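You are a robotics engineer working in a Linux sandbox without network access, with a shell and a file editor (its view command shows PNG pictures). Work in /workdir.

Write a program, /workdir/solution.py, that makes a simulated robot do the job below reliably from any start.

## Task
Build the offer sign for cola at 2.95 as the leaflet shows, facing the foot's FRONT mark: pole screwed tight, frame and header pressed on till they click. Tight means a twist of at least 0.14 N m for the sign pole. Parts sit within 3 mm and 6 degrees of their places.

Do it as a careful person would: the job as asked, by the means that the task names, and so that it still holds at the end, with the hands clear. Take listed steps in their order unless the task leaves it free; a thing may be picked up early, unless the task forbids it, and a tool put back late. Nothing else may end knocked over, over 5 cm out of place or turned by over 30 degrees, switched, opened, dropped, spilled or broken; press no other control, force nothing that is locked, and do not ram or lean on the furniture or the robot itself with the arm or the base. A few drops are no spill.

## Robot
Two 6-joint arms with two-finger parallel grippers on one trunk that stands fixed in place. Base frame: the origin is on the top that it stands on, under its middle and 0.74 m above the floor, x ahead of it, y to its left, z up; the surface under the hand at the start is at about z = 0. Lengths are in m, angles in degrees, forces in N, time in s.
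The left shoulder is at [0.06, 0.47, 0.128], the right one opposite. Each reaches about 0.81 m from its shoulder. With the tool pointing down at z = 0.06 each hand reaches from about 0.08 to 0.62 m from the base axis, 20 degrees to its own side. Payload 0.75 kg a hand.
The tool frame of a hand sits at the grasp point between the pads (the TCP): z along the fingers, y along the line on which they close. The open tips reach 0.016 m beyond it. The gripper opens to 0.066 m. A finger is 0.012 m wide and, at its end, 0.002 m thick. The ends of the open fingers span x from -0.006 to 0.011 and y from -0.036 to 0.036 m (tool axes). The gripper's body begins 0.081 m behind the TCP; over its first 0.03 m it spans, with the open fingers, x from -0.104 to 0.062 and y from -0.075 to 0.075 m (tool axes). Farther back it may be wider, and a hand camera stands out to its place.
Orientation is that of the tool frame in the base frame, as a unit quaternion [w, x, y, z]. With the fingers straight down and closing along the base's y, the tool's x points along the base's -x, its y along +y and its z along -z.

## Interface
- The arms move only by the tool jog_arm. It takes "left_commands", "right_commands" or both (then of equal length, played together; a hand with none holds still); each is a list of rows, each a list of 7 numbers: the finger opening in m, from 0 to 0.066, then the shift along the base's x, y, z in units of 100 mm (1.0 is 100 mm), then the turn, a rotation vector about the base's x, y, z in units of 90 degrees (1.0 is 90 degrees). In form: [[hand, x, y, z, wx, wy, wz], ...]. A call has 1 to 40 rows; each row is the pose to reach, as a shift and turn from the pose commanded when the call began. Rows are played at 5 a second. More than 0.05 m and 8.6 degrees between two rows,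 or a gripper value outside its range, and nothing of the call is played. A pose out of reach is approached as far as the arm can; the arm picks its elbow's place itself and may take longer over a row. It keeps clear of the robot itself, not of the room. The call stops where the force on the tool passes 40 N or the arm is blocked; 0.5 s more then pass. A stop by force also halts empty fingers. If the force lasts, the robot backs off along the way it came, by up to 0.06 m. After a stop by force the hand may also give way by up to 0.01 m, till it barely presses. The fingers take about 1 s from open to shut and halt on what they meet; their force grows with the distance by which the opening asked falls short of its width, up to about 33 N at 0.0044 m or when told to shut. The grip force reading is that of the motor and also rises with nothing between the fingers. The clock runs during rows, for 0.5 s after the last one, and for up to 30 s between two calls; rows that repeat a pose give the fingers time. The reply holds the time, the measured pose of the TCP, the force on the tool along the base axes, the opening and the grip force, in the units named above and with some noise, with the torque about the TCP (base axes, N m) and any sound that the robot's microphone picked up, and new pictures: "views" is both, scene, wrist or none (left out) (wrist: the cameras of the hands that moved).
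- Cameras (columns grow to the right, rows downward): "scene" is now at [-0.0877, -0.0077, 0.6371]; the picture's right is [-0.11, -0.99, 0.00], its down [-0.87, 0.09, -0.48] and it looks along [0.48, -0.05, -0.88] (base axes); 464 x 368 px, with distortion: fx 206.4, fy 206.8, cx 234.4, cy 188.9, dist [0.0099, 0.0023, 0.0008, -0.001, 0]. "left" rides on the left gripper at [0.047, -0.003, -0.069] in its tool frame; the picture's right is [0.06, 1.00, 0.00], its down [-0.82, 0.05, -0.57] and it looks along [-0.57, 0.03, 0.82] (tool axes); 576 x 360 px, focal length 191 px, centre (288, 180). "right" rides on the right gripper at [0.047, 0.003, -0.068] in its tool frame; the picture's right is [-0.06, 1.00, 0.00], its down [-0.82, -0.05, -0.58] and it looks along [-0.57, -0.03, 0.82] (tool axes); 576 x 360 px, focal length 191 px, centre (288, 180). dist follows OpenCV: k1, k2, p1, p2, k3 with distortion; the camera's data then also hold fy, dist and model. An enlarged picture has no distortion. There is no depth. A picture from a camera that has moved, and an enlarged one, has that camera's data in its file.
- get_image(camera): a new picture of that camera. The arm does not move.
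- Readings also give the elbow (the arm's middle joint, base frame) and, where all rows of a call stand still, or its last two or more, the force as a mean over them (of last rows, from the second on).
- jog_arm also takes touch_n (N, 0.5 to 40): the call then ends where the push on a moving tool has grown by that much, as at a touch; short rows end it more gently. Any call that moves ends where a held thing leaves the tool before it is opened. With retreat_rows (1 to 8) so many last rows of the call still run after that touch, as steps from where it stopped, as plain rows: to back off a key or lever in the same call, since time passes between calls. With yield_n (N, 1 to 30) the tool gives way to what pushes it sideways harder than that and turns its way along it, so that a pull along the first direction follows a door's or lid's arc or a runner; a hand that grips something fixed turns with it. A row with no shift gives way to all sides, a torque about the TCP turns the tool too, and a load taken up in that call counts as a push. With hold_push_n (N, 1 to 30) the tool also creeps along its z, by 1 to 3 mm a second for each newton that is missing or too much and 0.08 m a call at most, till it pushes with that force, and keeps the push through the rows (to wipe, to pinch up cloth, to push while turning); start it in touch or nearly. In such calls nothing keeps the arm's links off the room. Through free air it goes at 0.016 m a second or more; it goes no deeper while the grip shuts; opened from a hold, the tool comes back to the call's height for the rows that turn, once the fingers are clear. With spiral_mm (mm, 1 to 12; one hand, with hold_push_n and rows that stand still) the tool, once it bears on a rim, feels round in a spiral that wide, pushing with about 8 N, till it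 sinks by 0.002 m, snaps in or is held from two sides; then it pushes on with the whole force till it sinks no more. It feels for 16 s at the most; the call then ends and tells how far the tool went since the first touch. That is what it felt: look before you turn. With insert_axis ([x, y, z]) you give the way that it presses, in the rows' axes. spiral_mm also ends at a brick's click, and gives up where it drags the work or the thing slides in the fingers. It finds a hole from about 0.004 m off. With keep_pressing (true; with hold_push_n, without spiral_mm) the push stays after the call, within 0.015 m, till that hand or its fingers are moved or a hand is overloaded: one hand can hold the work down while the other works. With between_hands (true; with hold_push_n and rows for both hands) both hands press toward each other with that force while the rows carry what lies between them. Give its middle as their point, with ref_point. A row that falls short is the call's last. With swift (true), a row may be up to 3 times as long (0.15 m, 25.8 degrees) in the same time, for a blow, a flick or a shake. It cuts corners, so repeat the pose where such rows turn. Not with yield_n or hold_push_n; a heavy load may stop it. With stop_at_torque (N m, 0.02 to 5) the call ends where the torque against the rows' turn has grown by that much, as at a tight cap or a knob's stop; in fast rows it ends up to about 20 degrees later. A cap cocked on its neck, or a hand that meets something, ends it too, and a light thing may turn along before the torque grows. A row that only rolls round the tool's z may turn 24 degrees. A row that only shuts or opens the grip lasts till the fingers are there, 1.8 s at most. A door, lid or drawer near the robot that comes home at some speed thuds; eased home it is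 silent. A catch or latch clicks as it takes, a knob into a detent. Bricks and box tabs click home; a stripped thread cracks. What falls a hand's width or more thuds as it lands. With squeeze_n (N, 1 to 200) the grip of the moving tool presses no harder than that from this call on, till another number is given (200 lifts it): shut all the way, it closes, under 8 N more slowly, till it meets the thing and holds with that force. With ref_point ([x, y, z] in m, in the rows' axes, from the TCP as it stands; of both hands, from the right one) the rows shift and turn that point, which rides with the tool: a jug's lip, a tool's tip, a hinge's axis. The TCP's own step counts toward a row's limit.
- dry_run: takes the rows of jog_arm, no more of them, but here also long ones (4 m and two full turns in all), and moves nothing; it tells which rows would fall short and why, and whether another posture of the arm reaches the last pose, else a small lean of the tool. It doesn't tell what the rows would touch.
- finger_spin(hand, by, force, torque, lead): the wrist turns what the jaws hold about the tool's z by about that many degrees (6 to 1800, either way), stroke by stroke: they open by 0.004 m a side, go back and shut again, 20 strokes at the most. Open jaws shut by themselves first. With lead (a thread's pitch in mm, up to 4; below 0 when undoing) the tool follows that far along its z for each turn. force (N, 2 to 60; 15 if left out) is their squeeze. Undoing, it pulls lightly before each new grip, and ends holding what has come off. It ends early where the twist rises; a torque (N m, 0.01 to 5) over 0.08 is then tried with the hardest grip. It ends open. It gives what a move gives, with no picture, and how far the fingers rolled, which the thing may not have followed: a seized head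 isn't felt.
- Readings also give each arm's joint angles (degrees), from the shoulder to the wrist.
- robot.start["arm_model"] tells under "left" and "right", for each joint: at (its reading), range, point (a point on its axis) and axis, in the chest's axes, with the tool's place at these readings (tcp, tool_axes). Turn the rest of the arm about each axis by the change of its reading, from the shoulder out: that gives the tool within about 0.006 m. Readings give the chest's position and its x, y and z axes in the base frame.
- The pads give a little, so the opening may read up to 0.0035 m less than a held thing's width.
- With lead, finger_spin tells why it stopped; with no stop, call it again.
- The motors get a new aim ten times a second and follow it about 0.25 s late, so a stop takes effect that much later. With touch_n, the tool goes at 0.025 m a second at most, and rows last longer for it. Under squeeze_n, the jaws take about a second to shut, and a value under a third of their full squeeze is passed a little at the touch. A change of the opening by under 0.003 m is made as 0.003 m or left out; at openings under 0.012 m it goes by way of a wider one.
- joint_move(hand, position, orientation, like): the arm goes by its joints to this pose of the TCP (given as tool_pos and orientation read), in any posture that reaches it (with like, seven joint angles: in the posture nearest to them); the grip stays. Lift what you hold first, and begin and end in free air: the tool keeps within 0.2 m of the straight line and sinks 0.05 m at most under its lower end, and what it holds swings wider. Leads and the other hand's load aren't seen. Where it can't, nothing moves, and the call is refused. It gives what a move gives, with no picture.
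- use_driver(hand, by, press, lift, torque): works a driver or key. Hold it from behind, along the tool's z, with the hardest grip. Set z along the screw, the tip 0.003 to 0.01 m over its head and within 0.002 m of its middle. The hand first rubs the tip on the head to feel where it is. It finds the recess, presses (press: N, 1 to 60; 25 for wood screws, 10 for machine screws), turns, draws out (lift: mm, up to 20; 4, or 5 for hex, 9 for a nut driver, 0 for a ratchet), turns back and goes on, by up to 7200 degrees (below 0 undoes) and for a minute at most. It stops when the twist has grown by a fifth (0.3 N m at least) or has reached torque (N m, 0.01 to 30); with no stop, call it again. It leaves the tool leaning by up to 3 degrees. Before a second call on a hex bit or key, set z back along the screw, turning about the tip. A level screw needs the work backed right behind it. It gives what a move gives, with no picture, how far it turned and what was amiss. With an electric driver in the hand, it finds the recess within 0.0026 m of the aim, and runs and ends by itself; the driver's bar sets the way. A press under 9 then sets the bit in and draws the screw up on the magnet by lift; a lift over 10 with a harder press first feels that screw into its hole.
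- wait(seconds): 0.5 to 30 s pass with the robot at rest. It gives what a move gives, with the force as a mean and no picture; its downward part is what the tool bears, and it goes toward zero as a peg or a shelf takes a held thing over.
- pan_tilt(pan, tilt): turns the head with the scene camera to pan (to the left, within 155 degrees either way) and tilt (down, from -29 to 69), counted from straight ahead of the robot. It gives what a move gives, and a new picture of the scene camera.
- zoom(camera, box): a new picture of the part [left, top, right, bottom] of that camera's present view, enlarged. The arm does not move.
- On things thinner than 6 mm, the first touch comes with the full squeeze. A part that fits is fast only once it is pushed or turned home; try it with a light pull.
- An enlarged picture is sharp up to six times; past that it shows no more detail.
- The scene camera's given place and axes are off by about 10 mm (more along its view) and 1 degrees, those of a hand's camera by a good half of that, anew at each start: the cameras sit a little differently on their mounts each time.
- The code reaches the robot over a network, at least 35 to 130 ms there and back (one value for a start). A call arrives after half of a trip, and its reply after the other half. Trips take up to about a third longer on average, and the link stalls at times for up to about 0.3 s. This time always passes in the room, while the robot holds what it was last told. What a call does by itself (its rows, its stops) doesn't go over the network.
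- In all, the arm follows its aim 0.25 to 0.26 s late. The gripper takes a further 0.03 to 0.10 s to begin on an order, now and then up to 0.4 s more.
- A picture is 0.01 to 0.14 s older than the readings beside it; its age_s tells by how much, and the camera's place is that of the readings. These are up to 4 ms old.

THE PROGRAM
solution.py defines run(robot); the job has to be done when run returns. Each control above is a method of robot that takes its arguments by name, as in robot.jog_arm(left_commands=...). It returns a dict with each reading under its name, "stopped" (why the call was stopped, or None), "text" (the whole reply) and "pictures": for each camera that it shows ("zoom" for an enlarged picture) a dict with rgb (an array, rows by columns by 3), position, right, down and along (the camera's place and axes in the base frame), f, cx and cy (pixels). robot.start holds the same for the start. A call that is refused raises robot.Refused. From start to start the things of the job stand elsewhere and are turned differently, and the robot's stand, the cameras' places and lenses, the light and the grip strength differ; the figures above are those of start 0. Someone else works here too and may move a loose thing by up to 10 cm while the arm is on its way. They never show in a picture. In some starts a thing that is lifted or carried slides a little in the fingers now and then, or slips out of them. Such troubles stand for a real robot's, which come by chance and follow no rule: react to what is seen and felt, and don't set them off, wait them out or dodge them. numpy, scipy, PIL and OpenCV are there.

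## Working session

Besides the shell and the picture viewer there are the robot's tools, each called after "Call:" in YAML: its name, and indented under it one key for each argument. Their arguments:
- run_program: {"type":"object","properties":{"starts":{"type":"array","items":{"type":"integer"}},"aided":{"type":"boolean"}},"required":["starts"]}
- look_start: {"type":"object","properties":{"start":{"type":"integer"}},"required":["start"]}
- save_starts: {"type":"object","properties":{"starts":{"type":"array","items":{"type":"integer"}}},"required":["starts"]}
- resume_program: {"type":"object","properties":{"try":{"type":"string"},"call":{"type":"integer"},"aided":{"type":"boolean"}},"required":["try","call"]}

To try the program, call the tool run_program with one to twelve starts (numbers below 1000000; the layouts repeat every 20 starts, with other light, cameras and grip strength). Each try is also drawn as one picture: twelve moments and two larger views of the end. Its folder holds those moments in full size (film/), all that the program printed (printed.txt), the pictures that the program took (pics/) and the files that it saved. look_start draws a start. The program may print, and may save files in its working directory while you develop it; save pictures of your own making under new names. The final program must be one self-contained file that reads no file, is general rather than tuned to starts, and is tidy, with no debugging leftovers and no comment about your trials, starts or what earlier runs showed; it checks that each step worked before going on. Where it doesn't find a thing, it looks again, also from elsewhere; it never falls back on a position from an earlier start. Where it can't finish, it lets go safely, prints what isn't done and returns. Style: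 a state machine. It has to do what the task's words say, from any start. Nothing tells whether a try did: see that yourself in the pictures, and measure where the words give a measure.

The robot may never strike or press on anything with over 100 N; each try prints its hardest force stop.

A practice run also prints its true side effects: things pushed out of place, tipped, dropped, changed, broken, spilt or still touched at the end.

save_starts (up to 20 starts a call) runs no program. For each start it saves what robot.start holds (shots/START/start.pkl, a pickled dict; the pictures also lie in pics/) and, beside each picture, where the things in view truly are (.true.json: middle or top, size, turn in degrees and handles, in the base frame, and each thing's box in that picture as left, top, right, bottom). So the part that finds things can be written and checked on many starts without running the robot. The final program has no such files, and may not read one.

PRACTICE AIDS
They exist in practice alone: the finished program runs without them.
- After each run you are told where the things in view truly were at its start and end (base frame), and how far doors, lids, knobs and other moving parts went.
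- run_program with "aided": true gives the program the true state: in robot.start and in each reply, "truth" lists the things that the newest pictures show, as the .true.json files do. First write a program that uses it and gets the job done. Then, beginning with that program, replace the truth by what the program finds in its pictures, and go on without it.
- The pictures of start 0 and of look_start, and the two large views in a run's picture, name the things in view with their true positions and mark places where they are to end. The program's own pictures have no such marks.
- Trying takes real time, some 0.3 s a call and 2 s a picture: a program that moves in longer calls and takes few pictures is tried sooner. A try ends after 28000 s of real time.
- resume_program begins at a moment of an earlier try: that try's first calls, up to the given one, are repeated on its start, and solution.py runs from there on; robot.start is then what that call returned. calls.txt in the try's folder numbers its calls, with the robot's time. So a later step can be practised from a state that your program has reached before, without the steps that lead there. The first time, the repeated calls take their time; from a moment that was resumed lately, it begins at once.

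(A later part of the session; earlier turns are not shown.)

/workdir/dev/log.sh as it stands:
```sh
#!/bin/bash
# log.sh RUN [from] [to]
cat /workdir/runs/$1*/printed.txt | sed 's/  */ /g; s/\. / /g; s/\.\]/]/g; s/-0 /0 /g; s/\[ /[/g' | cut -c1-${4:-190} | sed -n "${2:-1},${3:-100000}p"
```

Call:
run_program:
  starts: [118,119,0,30,36,101]

```text
start 118: the program ran to its end; ended at 905 s after 518 calls; force stops 0; side effects: none; picture: runs/042_start118/film.png
truly, at the start (base frame, m): sign foot middle [0.159, 0.061, 0.016], turned -104.0 degrees; cola tile middle [0.281, -0.11, 0.043], turned -96.0 degrees; number two tile middle [0.216, -0.196, 0.043], turned -96.0 degrees; number nine tile middle [0.164, -0.168, 0.043], turned -96.0 degrees; number five tile middle [0.227, -0.092, 0.043], turned -96.0 degrees; sign pole middle [0.079, 0.208, 0.013], turned 4.0 degrees; price frame middle [0.214, 0.342, 0.042], turned -86.0 degrees; sign header middle [0.293, 0.189, 0.019], turned -86.0 degrees; number seven tile middle [0.222, -0.144, 0.043], turned -96.0 degrees; tea tile middle [0.272, -0.19, 0.043], turned -96.0 degrees; number three tile middle [0.17, -0.109, 0.043], turned -96.0 degrees; tile holder middle [0.222, -0.144, 0.011], turned -96.0 degrees; leaflet middle [0.532, -0.06, 0.133], turned -91.0 degrees
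truly, at the end (base frame, m): sign foot middle [0.157, 0.066, 0.016], turned -105.0 degrees; cola tile middle [0.172, 0.125, 0.131], turned -105.0 degrees; number two tile middle [0.158, 0.072, 0.131], turned -105.0 degrees; number nine tile middle [0.147, 0.028, 0.131], turned -105.0 degrees; number five tile middle [0.138, -0.009, 0.131], turned -105.0 degrees; sign pole middle [0.157, 0.066, 0.055], turned 128.0 degrees; price frame middle [0.157, 0.066, 0.123], turned -105.0 degrees; sign header middle [0.157, 0.066, 0.176], turned -105.0 degrees; tea tile middle [0.268, -0.195, 0.043], turned -95.0 degrees; number seven tile middle [0.217, -0.151, 0.043], turned -95.0 degrees; tile holder middle [0.217, -0.151, 0.011], turned -95.0 degrees

    #485 left sees header: q 0.93 off [-0.  -0.8  2.7 -1.3  0.1  0.2] chi 1 
== mount header #485 t=848.7 cpu=110 left pad [-0.9  0.  27. ] z [ 0.2  0.  -1. ] x [ 1.  -0.   0.2] open 36
    #491 left sees foot: q 0.89 off [ 3.9 -0.4  3.3 -0.5 -0.2 -0.1] chi 2 
    #491 left sees frame: q 0.14 off [ 0.3 -0.1 -0.1  0.   0.2 -0.1] chi 0 REJECTED
    #491 left sees header: q 0.95 off [-0.1 -1.2 -0.6 -0.3  0.3  0. ] chi 2 
    #494 right sees foot: q 0.00 off [0. 0. 0. 0. 0. 0.] chi 0 REJECTED
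    #494 right sees frame: q 0.83 off [-2.5 -0.7  1.1  0.5  0.1 -0.1] chi 1 
    #494 right sees header: q 1.22 off [-0.6 -0.1 -0.2  1.  -0.4  0. ] chi 1 
      frame on foot [ 0.1 -0.1  0.7  0.1  0.   0.4]
    #494 MISPLACED [ 6.7  3.6 50.7 -0.1  1.2  0.7] in hand [ 2.   0.  -1.2 -0.3  0.6 -0.3]
    #496 arrive left: [-0.8 -0.5 -1.3] [-0.2 -0.3 -0.3 -0.1  0.  -0.1]
    #498 arrive left: [ 0.1 -1.1 -0.7] [-0.1 -0.5 -1.2  0.1 -0.  -0.1]
    #501 left sees foot: q 0.92 off [-0.1 -0.6 -0.6  0.  -0.   0. ] chi 0 
    #501 left sees frame: q 0.82 off [ 0.2 -0.1 -0.   0.1  0.1 -0.2] chi 1 
    #501 left sees header: q 0.94 off [ 0.1  0.9 -1.6 -0.4 -0.  -0. ] chi 3 
    #504 right sees foot: q 0.00 off [0. 0. 0. 0. 0. 0.] chi 0 REJECTED
    #504 right sees frame: q 0.83 off [-0.5 -0.  -0.4  0.1  0.2 -0.1] chi 3 
    #504 right sees header: q 0.92 off [ 0.2 -1.2  0.2  0.   0.1  0.1] chi 2 
      frame on foot [ 0.  -0.1  0.7  0.1  0.   0.3]
    #504 MISPLACED [-0.3 -0.7 13.   0.4  0.1 -0. ] in hand [ 2.2  0.1 -0.6 -0.2  0.7 -0.2]
      there? True [-0.3 -0.7 -2.   0.4  0.1 -0. ]
    #506 arrive left: [ 0.2  0.8 -0.2] [-0.6  0.2 -0.5 -0.  -0.3  0.2]
    #507 jog_arm t=887.5 stopped=None | heard: snap
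    #507 push -6: off [-1.2  0.9  3.7 -0.6  0.1 -0.1] F [-0.5, -0.1, 17.5]
== press header #507 t=887.5 cpu=115 
== check header #510 t=892.1 cpu=115 
    #513 left sees foot: q 0.88 off [ 0.4  0.1 -0.8  0.1 -0.1  0. ] chi 0 
    #513 left sees frame: q 0.90 off [-0.6  0.1 -0.2 -0.1 -0.3  0.1] chi 3 
    #513 left sees header: q 0.98 off [-0.8  1.  -1.3  0.1  1.1 -0.3] chi 9 
    #516 right sees foot: q 0.00 off [0. 0. 0. 0. 0. 0.] chi 0 REJECTED
    #516 right sees frame: q 0.83 off [ 0.9 -0.1  0.1  0.1  0.1 -0.2] chi 2 
    #516 right sees header: q 1.16 off [ 0.6 -0.2  1.3 -0.   0.1  0.2] chi 2 
      frame on foot [ 0.  -0.1  0.7  0.1  0.   0.3]
    #516 MISPLACED [-0.2 -0.8  0.5 -0.9 -0.1 -0.2]  [-0.2 -0.8  0.5 -0.9 -0.1 -0.2]
== finish  #516 t=895.5 cpu=117 
The sign is built.

start 119: the program ran to its end; ended at 1072 s after 604 calls; force stops 0; side effects: none; picture: runs/042_start119/film.png
truly, at the start (base frame, m): sign foot middle [0.314, -0.011, 0.016], turned 15.0 degrees; cola tile middle [0.413, -0.216, 0.043], turned -87.0 degrees; number two tile middle [0.362, -0.31, 0.043], turned -87.0 degrees; number nine tile middle [0.306, -0.291, 0.043], turned -87.0 degrees; number five tile middle [0.357, -0.206, 0.043], turned -87.0 degrees; sign pole middle [0.11, 0.105, 0.013], turned -52.0 degrees; price frame middle [0.156, 0.231, 0.008], turned -87.0 degrees; sign header middle [0.374, 0.184, 0.008], turned 87.0 degrees; number seven tile middle [0.36, -0.258, 0.043], turned -87.0 degrees; number three tile middle [0.303, -0.231, 0.043], turned -87.0 degrees; tea tile middle [0.416, -0.296, 0.043], turned -87.0 degrees; tile holder middle [0.36, -0.258, 0.011], turned -87.0 degrees; leaflet middle [0.59, 0.077, 0.133], turned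 -94.0 degrees
truly, at the end (base frame, m): sign foot middle [0.314, -0.012, 0.016], turned 14.0 degrees; cola tile middle [0.256, -0.026, 0.131], turned 14.0 degrees; number two tile middle [0.309, -0.014, 0.131], turned 14.0 degrees; number nine tile middle [0.351, -0.003, 0.131], turned 14.0 degrees; number five tile middle [0.388, 0.007, 0.131], turned 14.0 degrees; sign pole middle [0.314, -0.012, 0.055], turned 90.0 degrees; price frame middle [0.314, -0.012, 0.123], turned 14.0 degrees; sign header middle [0.314, -0.012, 0.176], turned 14.0 degrees; tea tile middle [0.41, -0.301, 0.043], turned -87.0 degrees; number seven tile middle [0.353, -0.264, 0.043], turned -88.0 degrees; number three tile middle [0.297, -0.236, 0.043], turned -88.0 degrees; tile holder middle [0.353, -0.264, 0.011], turned -88.0 degrees
.   0.7 -0.2 -0.  -0. ]
    #571 MISPLACED [ 1.4  6.5 58.9  1.4 -2.   0.1] in hand [ 1.6 -0.2 -1.8 -0.2  0.7  0.8]
    #574 arrive right: [ 1.4  0.1 -1. ] [ 1.6 -0.9 -2.8] [ 0.6  0.2  0.7  0.1  0.1 -0.1]
    #575 arrive right: [ 0.3  0.1 -0.3 -0.1  0.1 -0.1]
    #578 right sees foot: q 0.99 off [ 0.6 -0.   0.7  0.  -0.1  0. ] chi 0 
    #578 right sees frame: q 0.97 off [ 0.  -0.2 -0.4  0.1 -0.   0. ] chi 1 
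    #578 right sees header: q 0.86 off [-0.1  0.1 -1.   0.2  0.4  0.1] chi 2 
    #581 left sees foot: q 0.00 off [0. 0. 0. 0. 0. 0.] chi 0 REJECTED
    #581 left sees frame: q 0.84 off [ 0.3  1.6  0.5 -0.1 -0.1  0.2] chi 11 
    #581 left sees header: q 0.71 off [ 1.  -1.7  0.2  0.2 -0.1  0.1] chi 6 
      frame on foot [-0.   0.   0.7 -0.3 -0.  -0.1]
    #581 MISPLACED [ 0.2  0.6 13.2  0.1  0.3 -0. ] in hand [ 1.6 -0.3 -1.6  0.1  0.6  0.8]
      there? True [ 0.2  0.6 -1.8  0.1  0.3 -0. ]
    #583 arrive right: [ 0.2  0.9 -1.3] [ 0.4 -0.1  0.3  0.1  0.2 -0.3]
    #584 push -6: off [-0.7  0.1  1.2  0.5 -0.3 -0.5] F [1.1, 2.4, 12.7]
    #587 right sees foot: q 1.00 off [ 0.2 -0.1 -0.4 -0.1  0.  -0. ] chi 0 
    #587 right sees frame: q 0.98 off [-0.1  0.2 -0.5 -0.1 -0.   0. ] chi 1 
    #587 right sees header: q 0.79 off [ 0.1 -0.2 -0.4  0.2 -0.   0.4] chi 6 
    #590 left sees foot: q 0.00 off [0. 0. 0. 0. 0. 0.] chi 0 REJECTED
    #590 left sees frame: q 0.81 off [-0.2  0.8  0.2 -0.1 -0.1 -0. ] chi 2 
    #590 left sees header: q 0.78 off [ 0.1 -0.8 -0.   0.   0.4  0. ] chi 2 
      frame on foot [-0.   0.   0.7 -0.3 -0.  -0. ]
    #590 MISPLACED [-0.6 -0.   1.4  0.6 -0.1 -0. ] in hand [ 1.4 -0.3 -1.4  0.4  0.4  0.6]
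== press header #590 t=1043.7 cpu=131 
    #592 jog_arm t=1052.3 stopped=None | heard: snap
    #592 push -12: off [-0.1 -0.3  0.6  0.4 -0.1 -0.1] F [4.7, 6.2, 15.4]
== check header #595 t=1057.4 cpu=131 
    #598 right sees foot: q 1.18 off [-0.2  0.1 -0.  -0.   0.   0. ] chi 0 
    #598 right sees frame: q 0.98 off [ 0.2 -0.2 -0.2  0.1  0.1  0. ] chi 1 
    #598 right sees header: q 0.98 off [ 1.2  0.3  1.2 -0.2  0.1 -0.1] chi 2 
    #601 left sees foot: q 0.00 off [0. 0. 0. 0. 0. 0.] chi 0 REJECTED
    #601 left sees frame: q 0.83 off [-0.   1.2  0.2 -0.1 -0.   0.1] chi 2 
    #601 left sees header: q 0.75 off [-0.2 -0.4 -0.4  0.1  0.1 -0. ] chi 1 
      frame on foot [-0.   0.   0.7 -0.3 -0.  -0. ]
    #601 MISPLACED [-0.2 -0.   0.5  0.1  0.  -0.1]  [-0.2 -0.   0.5  0.1  0.  -0.1]
== finish  #601 t=1060.6 cpu=133 
The sign is built.

start 0: the program ran to its end; ended at 1044 s after 583 calls; force stops 0; side effects: none; picture: runs/042_start0/film.png
truly, at the start (base frame, m): sign foot middle [0.262, -0.074, 0.016], turned 81.0 degrees; cola tile middle [0.312, -0.307, 0.043], turned -126.0 degrees; number two tile middle [0.214, -0.35, 0.043], turned -126.0 degrees; number nine tile middle [0.182, -0.3, 0.043], turned -126.0 degrees; number five tile middle [0.274, -0.265, 0.043], turned -126.0 degrees; sign pole middle [0.2, 0.124, 0.013], turned 146.0 degrees; price frame middle [0.327, 0.174, 0.008], turned -105.0 degrees; sign header middle [0.423, 0.104, 0.008], turned 91.0 degrees; tea tile middle [0.265, -0.372, 0.043], turned -126.0 degrees; number seven tile middle [0.244, -0.307, 0.043], turned -126.0 degrees; number three tile middle [0.216, -0.251, 0.043], turned -126.0 degrees; tile holder middle [0.244, -0.307, 0.011], turned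 -126.0 degrees; leaflet middle [0.615, -0.093, 0.133], turned -96.0 degrees
truly, at the end (base frame, m): sign foot middle [0.262, -0.076, 0.016], turned 81.0 degrees; cola tile middle [0.253, -0.135, 0.131], turned 81.0 degrees; number two tile middle [0.261, -0.081, 0.131], turned 81.0 degrees; number nine tile middle [0.268, -0.037, 0.131], turned 82.0 degrees; number five tile middle [0.273, 0.0, 0.131], turned 81.0 degrees; sign pole middle [0.262, -0.076, 0.055], turned 58.0 degrees; price frame middle [0.262, -0.076, 0.123], turned 81.0 degrees; sign header middle [0.262, -0.076, 0.176], turned 81.0 degrees; tea tile middle [0.26, -0.378, 0.043], turned -126.0 degrees; number seven tile middle [0.239, -0.314, 0.043], turned -126.0 degrees; tile holder middle [0.239, -0.314, 0.011], turned -126.0 degrees; number three tile middle [0.212, -0.257, 0.043], turned -126.0 degrees
1]
    #551 arrive right: [-0.  -1.6  1.2] [-1.  -0.7 -1.1] [-0.3  0.  -1.3 -0.1  0.1  0.1]
    #554 arrive right: [-0.9  0.6 -0.7] [-1.2 -0.5 -0.6] [-0.2 -0.   0.2 -0.1  0.1  0.1]
    #557 right sees foot: q 0.98 off [ 0.1  0.1  0.1  0.  -0.   0.1] chi 0 
    #557 right sees frame: q 0.00 off [0. 0. 0. 0. 0. 0.] chi 0 REJECTED
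    #557 right sees header: q 0.86 off [ 0.2  1.5 -3.3  0.3  0.  -0.1] chi 5 
    #560 left sees foot: q 0.99 off [ 0.1 -0.  -0.  -0.  -0.   0. ] chi 0 
    #560 left sees frame: q 0.84 off [-0.  -0.   0.  -0.  -0.1 -0. ] chi 0 
    #560 left sees header: q 1.08 off [-0.5 -0.2 -2.8 -0.1 -0.2 -0. ] chi 6 
      frame on foot [ 0.1 -0.3  0.7 -0.1  0.   0.1]
    #560 MISPLACED [-0.1  0.4 10.9 -0.1 -0.2 -0.1] in hand [ 0.8 -0.1  1.6  0.2 -0.4  0.2]
      there? True [-0.1  0.4 -4.1 -0.1 -0.2 -0.1]
    #562 arrive right: [-0.   1.3 -0.3] [-0.1  0.1 -1.   0.   0.  -0.1]
    #563 push -6: off [-0.3 -0.9  1.6  0.3 -0.2 -0.2] F [0.4, 3.1, 14.7]
    #566 right sees foot: q 0.93 off [-0.2 -0.6 -0.  -0.   0.  -0.2] chi 0 
    #566 right sees frame: q 0.00 off [0. 0. 0. 0. 0. 0.] chi 0 REJECTED
    #566 right sees header: q 0.88 off [ 0.1  0.8 -0.8 -0.1  0.  -0. ] chi 1 
    #569 left sees foot: q 0.98 off [-0.3  1.1 -0.   0.   0.   0.1] chi 2 
    #569 left sees frame: q 0.80 off [ 0.1 -0.2 -0.2  0.1  0.   0.1] chi 1 
    #569 left sees header: q 1.10 off [ 0.2 -0.5 -0.2 -0.6 -0.5 -0. ] chi 1 
      frame on foot [ 0.1 -0.3  0.7 -0.1  0.   0.2]
    #569 MISPLACED [-0.7 -0.3  1.5 -0.7 -0.1 -0. ] in hand [ 0.9 -0.4  1.9  0.7 -0.1  0.1]
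== press header #569 t=1017.6 cpu=135 
    #571 push -12: off [-0.5 -1.2  1.4  0.2 -0.2  0.3] F [3.7, 8.1, 20.1]
    #572 jog_arm t=1024.4 stopped=None | heard: snap
    #572 push -17: off [-0.4 -0.6  0.4  0.1 -0.3  0.2] F [6.3, 13.2, 23.2]
== check header #575 t=1029.8 cpu=135 
    #578 right sees foot: q 0.88 off [ 0.1 -0.   0.1  0.1 -0.   0.2] chi 0 
    #578 right sees frame: q 0.87 off [-0.8 -0.   0.5 -0.  -0.4  0.1] chi 4 
    #578 right sees header: q 0.91 off [ 0.7  0.3 -0.4 -0.1  0.4 -0. ] chi 2 
    #581 left sees foot: q 0.99 off [ 0.2 -0.4  0.  -0.  -0.   0. ] chi 0 
    #581 left sees frame: q 0.83 off [ 0.4 -0.3 -0.2  0.   0.  -0.1] chi 1 
    #581 left sees header: q 1.10 off [ 0.2 -0.3  0.5 -0.1 -0.4 -0.1] chi 1 
      frame on foot [ 0.1 -0.3  0.8 -0.1  0.   0.3]
    #581 MISPLACED [-0.1 -0.5  0.3 -0.1  0.1 -0.1]  [-0.1 -0.5  0.3 -0.1  0.1 -0.1]
== finish  #581 t=1033.2 cpu=138 
The sign is built.

start 30: the program ran to its end; ended at 1246 s after 676 calls; force stops 1, the hardest at 40 N; side effects: none; picture: runs/042_start30/film.png
truly, at the start (base frame, m): sign foot middle [0.17, -0.027, 0.016], turned 57.0 degrees; cola tile middle [0.158, -0.244, 0.043], turned -99.0 degrees; number two tile middle [0.089, -0.326, 0.043], turned -99.0 degrees; number nine tile middle [0.038, -0.295, 0.043], turned -99.0 degrees; number five tile middle [0.106, -0.223, 0.043], turned -99.0 degrees; sign pole middle [-0.017, 0.156, 0.013], turned -170.0 degrees; price frame middle [0.032, 0.2, 0.008], turned -104.0 degrees; sign header middle [0.21, 0.282, 0.019], turned -85.0 degrees; leaflet middle [0.474, 0.052, 0.133], turned -89.0 degrees; tea tile middle [0.145, -0.323, 0.043], turned -99.0 degrees; number seven tile middle [0.097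, -0.274, 0.043], turned -99.0 degrees; tile holder middle [0.097, -0.274, 0.011], turned -99.0 degrees; number three tile middle [0.048, -0.236, 0.043], turned -99.0 degrees
truly, at the end (base frame, m): sign foot middle [0.169, -0.028, 0.016], turned 57.0 degrees; cola tile middle [0.137, -0.078, 0.131], turned 57.0 degrees; number two tile middle [0.167, -0.033, 0.131], turned 57.0 degrees; number nine tile middle [0.191, 0.004, 0.131], turned 57.0 degrees; number five tile middle [0.211, 0.036, 0.131], turned 57.0 degrees; sign pole middle [0.169, -0.028, 0.055], turned 102.0 degrees; price frame middle [0.169, -0.028, 0.123], turned 57.0 degrees; sign header middle [0.169, -0.028, 0.176], turned 57.0 degrees; tea tile middle [0.144, -0.329, 0.043], turned -98.0 degrees; number seven tile middle [0.095, -0.281, 0.043], turned -98.0 degrees; tile holder middle [0.095, -0.281, 0.011], turned -98.0 degrees; number three tile middle [0.045, -0.243, 0.043], turned -98.0 degrees
 -0.6  0.9] [ 0.4  0.6 -0.3  0.1 -0.2 -0.2]
    #646 arrive left: [ 1.1 -1.2 -0.1] [-1.   0.5  6.5] [ 1.3  1.9 -0.7] [-0.9  0.6 -2.7] [-0.2  0.3  0.5  0.   0.   0.2]
    #649 left sees foot: q 0.97 off [ 0.  -0.3  0.2  0.   0.  -0. ] chi 0 
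    #649 left sees frame: q 0.00 off [0. 0. 0. 0. 0. 0.] chi 0 REJECTED
    #649 left sees header: q 0.92 off [-0.3 -0.4 -0.7 -0.9  0.6  0. ] chi 1 
    #652 right sees foot: q 0.00 off [0. 0. 0. 0. 0. 0.] chi 0 REJECTED
    #652 right sees frame: q 1.01 off [ 0.2 -0.5  0.   0.   0.1 -0. ] chi 2 
    #652 right sees header: q 0.94 off [ 0.8 -0.2  0.1  0.5 -0.3  0. ] chi 1 
      frame on foot [-0.   0.   0.7  0.   0.   0. ]
    #652 MISPLACED [ 0.1  0.8 15.  -0.1  0.1  0.3] in hand [ 1.6  0.4  1.  -0.5 -0.4 -0.1]
      there? True [ 0.1  0.8 -0.  -0.1  0.1  0.3]
    #655 arrive left: [-1.   0.2 -0.9] [ 0.7 -0.1 -0.6] [-0.2  0.3  2.2 -0.  -0.1 -0. ]
    #656 push -6: off [-0.5  0.9  1.  -0.2 -0.1 -0. ] F [2.3, -5.0, 12.5]
    #659 left sees foot: q 0.99 off [ 0.2 -0.5  0.2 -0.  -0.   0.1] chi 0 
    #659 left sees frame: q 0.00 off [0. 0. 0. 0. 0. 0.] chi 0 REJECTED
    #659 left sees header: q 0.92 off [-0.3 -0.5 -0.4 -0.9  0.6 -0. ] chi 0 
    #662 right sees foot: q 0.00 off [0. 0. 0. 0. 0. 0.] chi 0 REJECTED
    #662 right sees frame: q 0.99 off [-0.3 -0.3 -0.  -0.1  0.1 -0.2] chi 1 
    #662 right sees header: q 1.17 off [ 0.4  0.2  0.   0.6 -0.3  0. ] chi 0 
      frame on foot [-0.   0.   0.7  0.   0.  -0.1]
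    #662 MISPLACED [ 0.6  1.1  1.  -0.1  0.3  0.2] in hand [ 1.5  0.4  1.  -0.5 -0.2 -0.1]
== press header #662 t=1220.1 cpu=132 
    #664 push -12: off [-0.3  1.5  0.7  0.2  0.1 -0.3] F [0.3, -3.8, 17.5]
    #665 jog_arm t=1226.7 stopped=None | heard: snap
    #665 push -17: off [-0.1  1.4 -0.1  0.1 -0.1 -0. ] F [3.2, -11.6, 22.9]
== check header #668 t=1232.1 cpu=132 
    #671 left sees foot: q 1.16 off [-0.5  0.7 -0.1  0.  -0.   0.1] chi 0 
    #671 left sees frame: q 0.34 off [ 0.6 -0.3 -0.2  0.2  0.4  0. ] chi 3 REJECTED
    #671 left sees header: q 0.96 off [ 0.   0.7  0.1 -0.5  0.2 -0. ] chi 1 
    #674 right sees foot: q 0.00 off [0. 0. 0. 0. 0. 0.] chi 0 REJECTED
    #674 right sees frame: q 0.96 off [ 0.4 -0.1  0.2  0.   0.  -0.1] chi 1 
    #674 right sees header: q 1.21 off [ 0.2  0.1  0.2  0.1  0.1 -0.1] chi 1 
      frame on foot [-0.   0.   0.7  0.1  0.  -0.1]
    #674 MISPLACED [ 0.2  0.1  0.3  0.   0.1 -0. ]  [ 0.2  0.1  0.3  0.   0.1 -0. ]
== finish  #674 t=1235.3 cpu=134 
The sign is built.

start 36: the program ran to its end; ended at 1227 s after 669 calls; force stops 0; side effects: none; picture: runs/042_start36/film.png
truly, at the start (base frame, m): sign foot middle [0.192, 0.052, 0.016], turned 172.0 degrees; cola tile middle [0.253, -0.165, 0.043], turned -105.0 degrees; number two tile middle [0.176, -0.239, 0.043], turned -105.0 degrees; number nine tile middle [0.129, -0.203, 0.043], turned -105.0 degrees; number five tile middle [0.203, -0.138, 0.043], turned -105.0 degrees; sign pole middle [0.146, 0.218, 0.037], turned -110.0 degrees; price frame middle [0.281, 0.244, 0.008], turned -103.0 degrees; sign header middle [0.399, 0.277, 0.008], turned 82.0 degrees; tea tile middle [0.232, -0.242, 0.043], turned -105.0 degrees; number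 seven tile middle [0.19, -0.189, 0.043], turned -105.0 degrees; number three tile middle [0.145, -0.145, 0.043], turned -105.0 degrees; tile holder middle [0.19, -0.189, 0.011], turned -105.0 degrees; leaflet middle [0.582, 0.145, 0.133], turned -93.0 degrees
truly, at the end (base frame, m): sign foot middle [0.188, 0.06, 0.016], turned 168.0 degrees; cola tile middle [0.247, 0.047, 0.131], turned 168.0 degrees; number two tile middle [0.194, 0.058, 0.131], turned 168.0 degrees; number nine tile middle [0.151, 0.067, 0.131], turned 168.0 degrees; number five tile middle [0.112, 0.076, 0.131], turned 168.0 degrees; sign pole middle [0.188, 0.06, 0.055], turned 41.0 degrees; price frame middle [0.188, 0.06, 0.123], turned 168.0 degrees; sign header middle [0.359, -0.173, 0.019], turned -69.0 degrees; tea tile middle [0.231, -0.243, 0.043], turned -106.0 degrees; number seven tile middle [0.189, -0.19, 0.043], turned -106.0 degrees; tile holder middle [0.189, -0.19, 0.011], turned -106.0 degrees; leaflet middle [0.582, 0.145, 0.133], turned -93.0 degrees; number three tile middle [0.145, -0.145, 0.043], turned -106.0 degrees
der: q 0.95 off [ 0.1 -0.5  0.2 -0.1  0.2 -0. ] chi 1 
      there? False [ -0.5   0.6 -28.6  -0.   -0.3  -0.5]
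    #600 arrive right: [ 2.9 -7.7  1.7] [-0.4 -0.4  1.1 -0.  -0.2 -0.1]
    #602 right sees header: q 0.95 off [ 0.3 -0.6 -0.1 -0.1  0.1  0.1] chi 0 
      there? True [-0.4  0.1  1.8 -0.2 -0.3 -0.1]
    #604 right shut on 14.9 force 33.4
    #608 right sees header: q 0.78 off [-0.8 -0.7 -0.3  0.1 -1.  -0.2] chi 2 
== hand_over header #608 t=1066.5 cpu=129 left pad [ 0.  0. 27.] z [-0.3  0.  -1. ] x [-1.   0.   0.3] open 36
    #612 right sees header: q 0.14 off [-0.  -0.6  0.   0.2  0.1 -0.1] chi 1 REJECTED
    #616 left sees header: q 0.15 off [ 1.1  0.3 -1.7  0.1  0.5  0.1] chi 0 REJECTED
Setback in hand_over: the header is not where it was.
== recover header #616 t=1084.0 cpu=130 
== survey header #620 t=1098.2 cpu=131 
== hand_over header #620 t=1098.2 cpu=131 left pad [ 0.  0. 27.] z [-0.3  0.  -1. ] x [-1.   0.   0.3] open 36
    #623 right sees header: q 0.62 off [ 0.7 -9.1  3.9  9.5  0.9 -0. ] chi 3 
    #627 left sees header: q 0.26 off [ 2.1  1.1 -3.3  0.3  1.2  0.2] chi 1 REJECTED
Setback in hand_over: the header is not where it was.
== recover header #627 t=1111.7 cpu=132 
== survey header #631 t=1125.6 cpu=132 
== hand_over header #631 t=1125.6 cpu=132 left pad [ 0.  0. 27.] z [-0.3  0.  -1. ] x [-1.   0.   0.3] open 36
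    #634 right sees header: q 0.60 off [ 0.1 -1.7 -0.6  0.4  0.5 -0.8] chi 1 
    #638 left sees header: q 0.16 off [-1.   2.  -1.8  0.2  0.1 -0.2] chi 0 REJECTED
Setback in hand_over: the header is not where it was.
== recover header #638 t=1139.8 cpu=133 
== survey header #642 t=1154.5 cpu=133 
== hand_over header #642 t=1154.5 cpu=134 left pad [ 0.  0. 27.] z [-0.3  0.  -1. ] x [-1.   0.   0.3] open 36
    #645 right sees header: q 0.65 off [-0.7  3.3 -2.1 -2.7  0.   0.8] chi 0 
    #649 left sees header: q 0.24 off [-0.2  0.6 -5.4  0.6  0.7 -0.1] chi 0 REJECTED
Setback in hand_over: the header is not where it was.
== recover header #649 t=1168.4 cpu=135 
== survey header #653 t=1182.4 cpu=135 
== hand_over header #653 t=1182.4 cpu=135 left pad [ 0.  0. 27.] z [-0.3  0.  -1. ] x [-1.   0.   0.3] open 36
    #656 right sees header: q 0.62 off [-0.8 -1.1 -0.6  0.2  0.1 -0.2] chi 0 
    #660 left sees header: q 0.17 off [-2.1  1.6 -3.2  0.3  0.7 -0.5] chi 0 REJECTED
Setback in hand_over: the header is not where it was.
== give_up header #660 t=1196.6 cpu=136 
== finish header #668 t=1223.0 cpu=136 
Not done: header.

start 101: the program ran to its end; ended at 1194 s after 645 calls; force stops 0; side effects: none; picture: runs/042_start101/film.png
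truly, at the start (base frame, m): sign foot middle [0.175, 0.051, 0.016], turned 173.0 degrees; cola tile middle [0.235, -0.106, 0.043], turned -69.0 degrees; number two tile middle [0.217, -0.211, 0.043], turned -69.0 degrees; number nine tile middle [0.157, -0.21, 0.043], turned -69.0 degrees; number five tile middle [0.18, -0.114, 0.043], turned -69.0 degrees; sign pole middle [0.16, 0.184, 0.013], turned 30.0 degrees; price frame middle [0.257, 0.246, 0.042], turned -78.0 degrees; sign header middle [0.369, 0.277, 0.019], turned -84.0 degrees; tea tile middle [0.264, -0.181, 0.043], turned -69.0 degrees; number seven tile middle [0.198, -0.163, 0.043], turned -69.0 degrees; leaflet middle [0.527, -0.028, 0.133], turned -84.0 degrees; tile holder middle [0.198, -0.163, 0.011], turned -69.0 degrees; number three tile middle [0.136, -0.154, 0.043], turned -69.0 degrees
truly, at the end (base frame, m): sign foot middle [0.174, 0.054, 0.016], turned 173.0 degrees; cola tile middle [0.233, 0.047, 0.131], turned 173.0 degrees; number two tile middle [0.179, 0.054, 0.131], turned 173.0 degrees; number nine tile middle [0.135, 0.06, 0.131], turned 173.0 degrees; number five tile middle [0.097, 0.064, 0.131], turned 173.0 degrees; price frame middle [0.174, 0.054, 0.123], turned 173.0 degrees; sign header middle [0.174, 0.054, 0.176], turned 173.0 degrees; tea tile middle [0.264, -0.178, 0.043], turned -69.0 degrees; number seven tile middle [0.199, -0.16, 0.043], turned -69.0 degrees; tile holder middle [0.199, -0.16, 0.011], turned -69.0 degrees; number three tile middle [0.137, -0.152, 0.043], turned -69.0 degrees
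0.3 -0.1 -0.1]
    #612 MISPLACED [-4.1  9.  53.3  1.6 -0.8 -0.9] in hand [ 0.5  0.4 -1.  -0.9 -0.3 -0.3]
    #616 arrive left: [ 0.5 -1.  -4. ] [ 0.7 -0.6 -2.3] [ 0.6 -0.5 -1.9] [-0.3 -0.3 -0.7 -0.1 -0.1 -0.2]
    #618 arrive left: [-1.  -1.   0.5] [-0.  -0.1  0.9  0.2  0.   0.1]
    #621 left sees foot: q 1.16 off [ 0.8 -0.1  0.4 -0.  -0.1 -0. ] chi 0 
    #621 left sees frame: q 0.67 off [ 0.1  0.3  0.2 -0.1  0.   0.1] chi 1 
    #621 left sees header: q 0.82 off [-0.6  0.  -3.6  0.1 -0.3  0.1] chi 8 
    #624 right sees foot: q 0.00 off [0. 0. 0. 0. 0. 0.] chi 0 REJECTED
    #624 right sees frame: q 0.84 off [-0.2 -0.8  0.1  0.  -0.   0.1] chi 3 
    #624 right sees header: q 0.68 off [ 0.5  0.4 -2.5 -0.  -0.1  0.1] chi 5 
      frame on foot [-0.1 -0.   1.1 -0.3 -0.1 -0.1]
    #624 MISPLACED [ 0.3  0.3 10.9 -0.1 -0.1  0.2] in hand [-0.1  0.5  1.6 -0.8 -0.2 -0.4]
      there? True [ 0.3  0.3 -4.1 -0.1 -0.1  0.2]
    #625 arrive left: [-0.2 -0.   0.5 -0.1  0.1 -0. ]
    #626 push -6: off [-0.7 -0.4  1.4 -0.3 -0.1  0.4] F [0.2, -3.2, 14.5]
    #629 left sees foot: q 1.16 off [-0.1 -0.1 -0.4  0.   0.1  0.1] chi 0 
    #629 left sees frame: q 0.83 off [ 0.   0.  -0.  -0.   0.  -0.1] chi 0 
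    #629 left sees header: q 0.81 off [ 0.1  0.3  0.4 -0.1 -0.8  0.1] chi 2 
    #632 right sees foot: q 0.00 off [0. 0. 0. 0. 0. 0.] chi 0 REJECTED
    #632 right sees frame: q 0.85 off [ 0.1 -0.2  0.1  0.  -0.1  0.1] chi 1 
    #632 right sees header: q 1.10 off [ 0.1  0.8 -0.3  0.   0.5 -0. ] chi 2 
      frame on foot [-0.1 -0.   1.1 -0.3 -0.1 -0.1]
    #632 MISPLACED [0.1 0.2 1.2 0.2 0.2 0.2] in hand [ 0.2  0.4  2.  -0.7 -0.2 -0.4]
== press header #632 t=1170.1 cpu=203 
    #634 jog_arm t=1174.6 stopped=None | heard: snap
    #634 push -12: off [ 0.2 -0.4 -0.3 -0.3 -0.2  0.1] F [1.8, -6.9, 17.4]
== check header #637 t=1179.2 cpu=203 
    #640 left sees foot: q 1.16 off [-0.5  0.8 -0.4  0.1  0.1 -0. ] chi 0 
    #640 left sees frame: q 0.56 off [ 0.1  0.3  0.3 -0.1  0.  -0.1] chi 1 
    #640 left sees header: q 0.97 off [-0.2 -0.6 -0.9  0.3 -0.4  0.1] chi 2 
    #643 right sees foot: q 0.00 off [0. 0. 0. 0. 0. 0.] chi 0 REJECTED
    #643 right sees frame: q 0.85 off [ 0.3 -0.7  0.1  0.   0.  -0. ] chi 1 
    #643 right sees header: q 1.13 off [ 0.1  0.6  0.8  0.   0.1 -0. ] chi 1 
      frame on foot [-0.1 -0.1  1.1 -0.3 -0.1 -0.2]
    #643 MISPLACED [-0.1  0.4  0.5 -0.3  0.   0.1]  [-0.1  0.4  0.5 -0.3  0.   0.1]
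== finish  #643 t=1182.4 cpu=205 
The sign is built.
```

```bash
cd /workdir && python3 dev/sum.py 042 2>&1 | cut -c1-260; grep -h -E "Setback|heard: (thud|crack)|left the|stopped=[^N]" runs/042_*/printed.txt | cut -c1-200 | head -60
```

```text
===== 042_start0 arrivals 38 tries 112 of 7: 4 
 pole#21l p0:z0.8/1N p-3:z-0.2/8N 
 frame#140l HO p-6:z11.6/27N p-6:z0.7/11N p-12:z1.6/17N p-17:z1.6/18N p-22:z1.5/24N snap p-27:z0.5/28N 
 cola#245r p0:z-0.4/0N <#303 l:cola q0.85 [0.1 0.5 -5.9 0.6 -0.1 0 ] > p-3:z0.7/7N 
 two#317r p0:z-0.9/0N p-3:z0.6/11N 
 nine#375r p0:z3.5/3N p-3:z1.5/2N 
 five#437r p0:z-2.4/1N p-3:z-0.1/12N 
 header#503l HO p-6:z1.6/15N p-12:z1.4/20N snap p-17:z0.4/23N t=1033.2 {The sign is built.}
===== 042_start101 arrivals 40 tries 94 of 7: 0 
 pole#22l {#51 jog_arm t=87.7 stopped=stopped in row 12 (left hand): the held thing left the tool; the commanded pose is } {Setback in mount: the left arm was stopped.} RECOVER#51 
 pole#65l HO p0:z0.7/2N p-3:z0.1/3N 
 frame#205l p-6:z11/26N {#247 jog_arm t=470.6 stopped=stopped in row 11 (left hand): the held thing left the tool; the commanded pose i} {Setback in mount: the left arm was stopped.} RECOVER#247 
 frame#259l snap p-12:z0/17N 
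 cola#289l p0:z-3.2/2N p-3:z0.2/12N 
 two#351l HO HO p0:z-2/2N p-3:z0.2/12N 
 nine#464l p0:z0.6/2N p-3:z0.4/10N 
 five#528l p0:z0.1/0N p-3:z2.7/13N 
 header#587l p-6:z1.4/14N snap p-12:z-0.3/17N t=1182.4 {The sign is built.}
===== 042_start118 arrivals 34 tries 109 of 7: 2 
 pole#20l p0:z-0.3/4N p-3:z-0.3/9N 
 frame#139l p-6:z11.4/26N snap 
 cola#200l <#240 r:cola q0.81 [-1.5 -4.4 -10 -4.9 1.5 0.1] SLID1 from q 0.38> p0:z1.4/2N p-3:z0.1/3N 
 two#273r p0:z1.4/2N p-3:z0/9N 
 nine#339r p0:z0.3/2N p-3:z0/4N 
 five#408r p0:z0.2/1N p-3:z0.1/4N 
 header#469l snap p-6:z3.7/18N t=895.5 {The sign is built.}
===== 042_start119 arrivals 37 tries 116 of 7: 3 
 pole#23l p0:z-0.4/3N p-3:z-0.3/10N 
 frame#148l HO p-6:z0.6/11N snap p-12:z0.4/16N 
 cola#234r p0:z1.7/1N p-3:z0.3/0N 
 two#298r p0:z1.2/2N p-3:z0.2/6N 
 nine#362r p0:z-0.5/2N p-3:z1.7/4N 
 five#424r {Setback in mount: the right arm is held back.} RECOVER#454 {Error ine 893, in play} {Setback in mount: it found no way there; nothing moved.} RECOVER#468 p0:z-4.4/2N p-3:z0/-2N 
 header#522l HO p-6:z1.2/13N snap p-12:z0.6/15N t=1060.6 {The sign is built.}
===== 042_start30 arrivals 42 tries 156 of 7: 8 
 pole#20l HO p0:z-0.2/6N p-3:z-0.1/4N 
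 frame#162l {#174 jog_arm t=324.9 stopped=stopped in row 1 (left hand): the force on the tool passed its limit at 40 N (the} HO p-6:z11/26N p-6:z0.7/13N p-12:z1.3/21N snap p-17:z0.5/22N 
 cola#279r p0:z1.6/2N p-3:z-0.1/4N 
 two#344r p0:z0/2N p-3:z0/6N 
 nine#409r p0:z-3.1/2N p-3:z0.5/6N 
 five#478r HO HO p0:z-1.5/3N p-3:z3.8/13N 
 header#609l p-6:z1/12N p-12:z0.7/18N snap p-17:z-0.1/23N t=1235.3 {The sign is built.}
===== 042_start36 arrivals 40 tries 113 of 7: 2 
 pole#20l p0:z2.9/10N p-3:z0.9/13N 
 frame#140l HO <#200 r:frame q0.67 [0.6 -0.3 -6.3 -0.7 -1 -0.5] > <#203 l:frame q0.90 [0.2 1 -6.1 -0.1 1.6 -0.2] > p-6:z0.7/12N snap p-12:z0.2/10N 
 cola#229r HO p0:z0.7/2N p-3:z0/11N 
 two#325l HO HO p0:z0.2/1N p-3:z2/12N 
 nine#446l p0:z1.6/2N p-3:z1.2/3N 
 five#509l <#520 l:five q0.71 [0.3 1.6 -0.3 -0.2 -0.4 0.3] SLID1 from q 0.59> p0:z-0.5/1N p-3:z0/2N 
 header#573l HO HO {Setback in hand_over: the header is not where it was.} RECOVER#616 HO {Setback in hand_over: the header is not where it was.} RECOVER#627 HO {Setback in hand_over: the header is not where it was.} RECOVER#638 HO {Setback in hand_over: the h
    #117 jog_arm t=240.2 stopped=stopped in row 5 (right hand): the torque grew by the amount asked; the commanded pose is now the measured one | 
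    #127 jog_arm t=261.9 stopped=stopped in row 17 (right hand): the torque grew by the amount asked; the commanded pose is now the measured one | 
    #51 jog_arm t=87.7 stopped=stopped in row 12 (left hand): the held thing left the tool; the commanded pose is now the measured one | 
Setback in mount: the left arm was stopped.
    #183 jog_arm t=367.0 stopped=stopped in row 4 (left hand): the torque grew by the amount asked; the commanded pose is now the measured one | 
    #192 jog_arm t=382.2 stopped=stopped in row 5 (left hand): the torque grew by the amount asked; the commanded pose is now the measured one | 
    #247 jog_arm t=470.6 stopped=stopped in row 11 (left hand): the held thing left the tool; the commanded pose is now the measured one | 
Setback in mount: the left arm was stopped.
    #117 jog_arm t=227.4 stopped=stopped in row 4 (left hand): the torque grew by the amount asked; the commanded pose is now the measured one | 
    #126 jog_arm t=242.4 stopped=stopped in row 4 (left hand): the torque grew by the amount asked; the commanded pose is now the measured one | 
    #126 jog_arm t=254.1 stopped=stopped in row 6 (right hand): the torque grew by the amount asked; the commanded pose is now the measured one | 
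    #135 jog_arm t=271.2 stopped=stopped in row 12 (right hand): the torque grew by the amount asked; the commanded pose is now the measured one | 
Setback in mount: the right arm is held back.
Setback in mount: it found no way there; nothing moved.
    #140 jog_arm t=264.0 stopped=stopped in row 6 (right hand): the torque grew by the amount asked; the commanded pose is now the measured one | 
    #149 jog_arm t=279.1 stopped=stopped in row 4 (right hand): the torque grew by the amount asked; the commanded pose is now the measured one | 
    #174 jog_arm t=324.9 stopped=stopped in row 1 (left hand): the force on the tool passed its limit at 40 N (the readings are from after the stop); the commanded pose is now the measured one | 
    #118 jog_arm t=216.6 stopped=stopped in row 4 (left hand): the torque grew by the amount asked; the commanded pose is now the measured one | 
    #127 jog_arm t=231.1 stopped=stopped in row 4 (left hand): the torque grew by the amount asked; the commanded pose is now the measured one | 
Setback in hand_over: the header is not where it was.
Setback in hand_over: the header is not where it was.
Setback in hand_over: the header is not where it was.
Setback in hand_over: the header is not where it was.
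Setback in hand_over: the header is not where it was.
```

```bash
cd /workdir && grep -n -E "^==" runs/042_start36/printed.txt | tail -32 | cut -c1-200; dev/log.sh 042_start36 560 630 200; ls runs/042_start36/fit_6[0-2]*.jpg; cat dev/mont.py
```

```text
194:== check cola #316 t=568.0 cpu=72 
203:== pick two #325 t=582.9 cpu=77 left pad [-9.  0. 59.] z [ 0.7  0.  -0.7] x [0.7 0.  0.7] open 24
213:== hand_over two #342 t=612.9 cpu=81 right pad [ 9.  0. 14.] z [-1.  0.  0.] x [0. 0. 1.] open 24
227:== hand_over two #371 t=667.3 cpu=83 left pad [ 0.  0. 60.] z [-0.3  0.  -1. ] x [-1.   0.   0.3] open 24
238:== mount two #398 t=715.2 cpu=86 left pad [-1.5  0.  60.9] z [-0.3 -0.  -1. ] x [-1.   0.   0.3] open 24
265:== press two #432 t=777.9 cpu=95 
267:== check two #437 t=787.6 cpu=95 
275:== pick nine #446 t=804.5 cpu=100 left pad [-9.  0. 59.] z [ 0.5  0.  -0.9] x [0.9 0.  0.5] open 24
285:== mount nine #463 t=831.9 cpu=102 left pad [-9.6  0.  59.3] z [ 0.5  0.  -0.9] x [0.9 0.  0.5] open 24
312:== press nine #495 t=886.6 cpu=111 
314:== check nine #500 t=895.1 cpu=111 
322:== pick five #509 t=908.1 cpu=114 left pad [ 0.  0. 60.] z [ 0.5  0.  -0.9] x [-0.9  0.  -0.5] open 24
332:== mount five #525 t=931.2 cpu=115 left pad [-0.4 -0.1 60.4] z [ 0.5 -0.  -0.9] x [-0.9  0.  -0.5] open 24
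359:== press five #559 t=987.4 cpu=121 
361:== check five #564 t=996.1 cpu=121 
369:== pick header #573 t=1011.4 cpu=123 left pad [65.   3.5 19. ] z [ 0. -1.  0.] x [1. 0. 0.] open 58
379:== hand_over header #588 t=1035.5 cpu=127 right pad [-60.   0.  11.] z [0. 0. 1.] x [1. 0. 0.] open 36
389:== hand_over header #608 t=1066.5 cpu=129 left pad [ 0.  0. 27.] z [-0.3  0.  -1. ] x [-1.   0.   0.3] open 36
393:== recover header #616 t=1084.0 cpu=130 
394:== survey header #620 t=1098.2 cpu=131 
395:== hand_over header #620 t=1098.2 cpu=131 left pad [ 0.  0. 27.] z [-0.3  0.  -1. ] x [-1.   0.   0.3] open 36
399:== recover header #627 t=1111.7 cpu=132 
400:== survey header #631 t=1125.6 cpu=132 
401:== hand_over header #631 t=1125.6 cpu=132 left pad [ 0.  0. 27.] z [-0.3  0.  -1. ] x [-1.   0.   0.3] open 36
405:== recover header #638 t=1139.8 cpu=133 
406:== survey header #642 t=1154.5 cpu=133 
407:== hand_over header #642 t=1154.5 cpu=134 left pad [ 0.  0. 27.] z [-0.3  0.  -1. ] x [-1.   0.   0.3] open 36
411:== recover header #649 t=1168.4 cpu=135 
412:== survey header #653 t=1182.4 cpu=135 
413:== hand_over header #653 t=1182.4 cpu=135 left pad [ 0.  0. 27.] z [-0.3  0.  -1. ] x [-1.   0.   0.3] open 36
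417:== give_up header #660 t=1196.6 cpu=136 
418:== finish header #668 t=1223.0 cpu=136 
runs/042_start36/fit_602_right_header.jpg
runs/042_start36/fit_608_right_header.jpg
runs/042_start36/fit_612_right_header.jpg
runs/042_start36/fit_616_left_header.jpg
runs/042_start36/fit_623_right_header.jpg
runs/042_start36/fit_627_left_header.jpg
import sys,glob
from PIL import Image, ImageDraw
def mont(files,out,cols=3,scale=1.0,gamma=1.0):
    ims=[Image.open(f).convert('RGB') for f in files]
    w=int(max(i.width for i in ims)*scale);h=int(max(i.height for i in ims)*scale)
    W=Image.new('RGB',(w*cols,h*((len(ims)+cols-1)//cols)))
    for k,(i,f) in enumerate(zip(ims,files)):
        i=i.resize((int(i.width*scale),int(i.height*scale)),Image.LANCZOS)
        if gamma!=1: i=i.point(lambda v:255*(v/255)**gamma)
        ImageDraw.Draw(i).text((3,3),f.split('/')[-1],fill=(0,255,0))
        W.paste(i,((k%cols)*w,(k//cols)*h))
    W.save(out)
if __name__=='__main__':
    a=sys.argv
    mont(a[4:],'/workdir/pics/m.png',int(a[1]),float(a[2]),float(a[3]))
```

```bash
cd /workdir && sed -n 369,392p runs/042_start36/printed.txt | cut -c1-200; python3 dev/mont.py 3 1 1 runs/042_start36/fit_60[28]*.jpg runs/042_start36/fit_6[12]*.jpg
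```

```text
== pick header #573 t=1011.4 cpu=123 left pad [65.   3.5 19. ] z [ 0. -1.  0.] x [1. 0. 0.] open 58
    #576 examined header by left: best 1.34 flipped 0.88 elsewhere 0.50 on None mid [396.3 277.5   9.2] z [ 1.  -0.1  0. ] y [-0.  0.  1.] cpu 125
    #576 left sees header: q 1.26 off [-0.   0.1  1.2 -0.5 -0.   0. ] chi 1 
    #579 left sees header: q 1.24 off [ 0.3 -0.3 -0.1  0.   0.1  0. ] chi 0 
      there? False [  0.1  -1.8 -29.1  -0.    0.3  -0.1]
    #581 arrive left: [-0.6 -1.6 -1.1] [-1.4 -0.4 -0.2  0.2 -0.1 -0.3]
    #583 left sees header: q 1.14 off [-0.2 -0.  -0.1 -0.  -0.  -0.1] chi 0 
      there? True [-0.9 -0.3  0.   0.3  0.  -0.4]
    #585 left shut on 37.1 force 32.8
    #588 left sees header: q 1.05 off [ 0.3 -0.5  0.7 -0.3 -0.1  0.2] chi 0 
== hand_over header #588 t=1035.5 cpu=127 right pad [-60.   0.  11.] z [0. 0. 1.] x [1. 0. 0.] open 36
    #591 left sees header: q 0.99 off [ 0.1  0.   0.   0.  -0.   0. ] chi 0 
    #595 right sees header: q 0.98 off [ 1.6  0.5 -2.5  0.   0.6 -0.4] chi 1 
    #598 right sees header: q 0.95 off [ 0.1 -0.5  0.2 -0.1  0.2 -0. ] chi 1 
      there? False [ -0.5   0.6 -28.6  -0.   -0.3  -0.5]
    #600 arrive right: [ 2.9 -7.7  1.7] [-0.4 -0.4  1.1 -0.  -0.2 -0.1]
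    #602 right sees header: q 0.95 off [ 0.3 -0.6 -0.1 -0.1  0.1  0.1] chi 0 
      there? True [-0.4  0.1  1.8 -0.2 -0.3 -0.1]
    #604 right shut on 14.9 force 33.4
    #608 right sees header: q 0.78 off [-0.8 -0.7 -0.3  0.1 -1.  -0.2] chi 2 
== hand_over header #608 t=1066.5 cpu=129 left pad [ 0.  0. 27.] z [-0.3  0.  -1. ] x [-1.   0.   0.3] open 36
    #612 right sees header: q 0.14 off [-0.  -0.6  0.   0.2  0.1 -0.1] chi 1 REJECTED
    #616 left sees header: q 0.15 off [ 1.1  0.3 -1.7  0.1  0.5  0.1] chi 0 REJECTED
Setback in hand_over: the header is not where it was.
```

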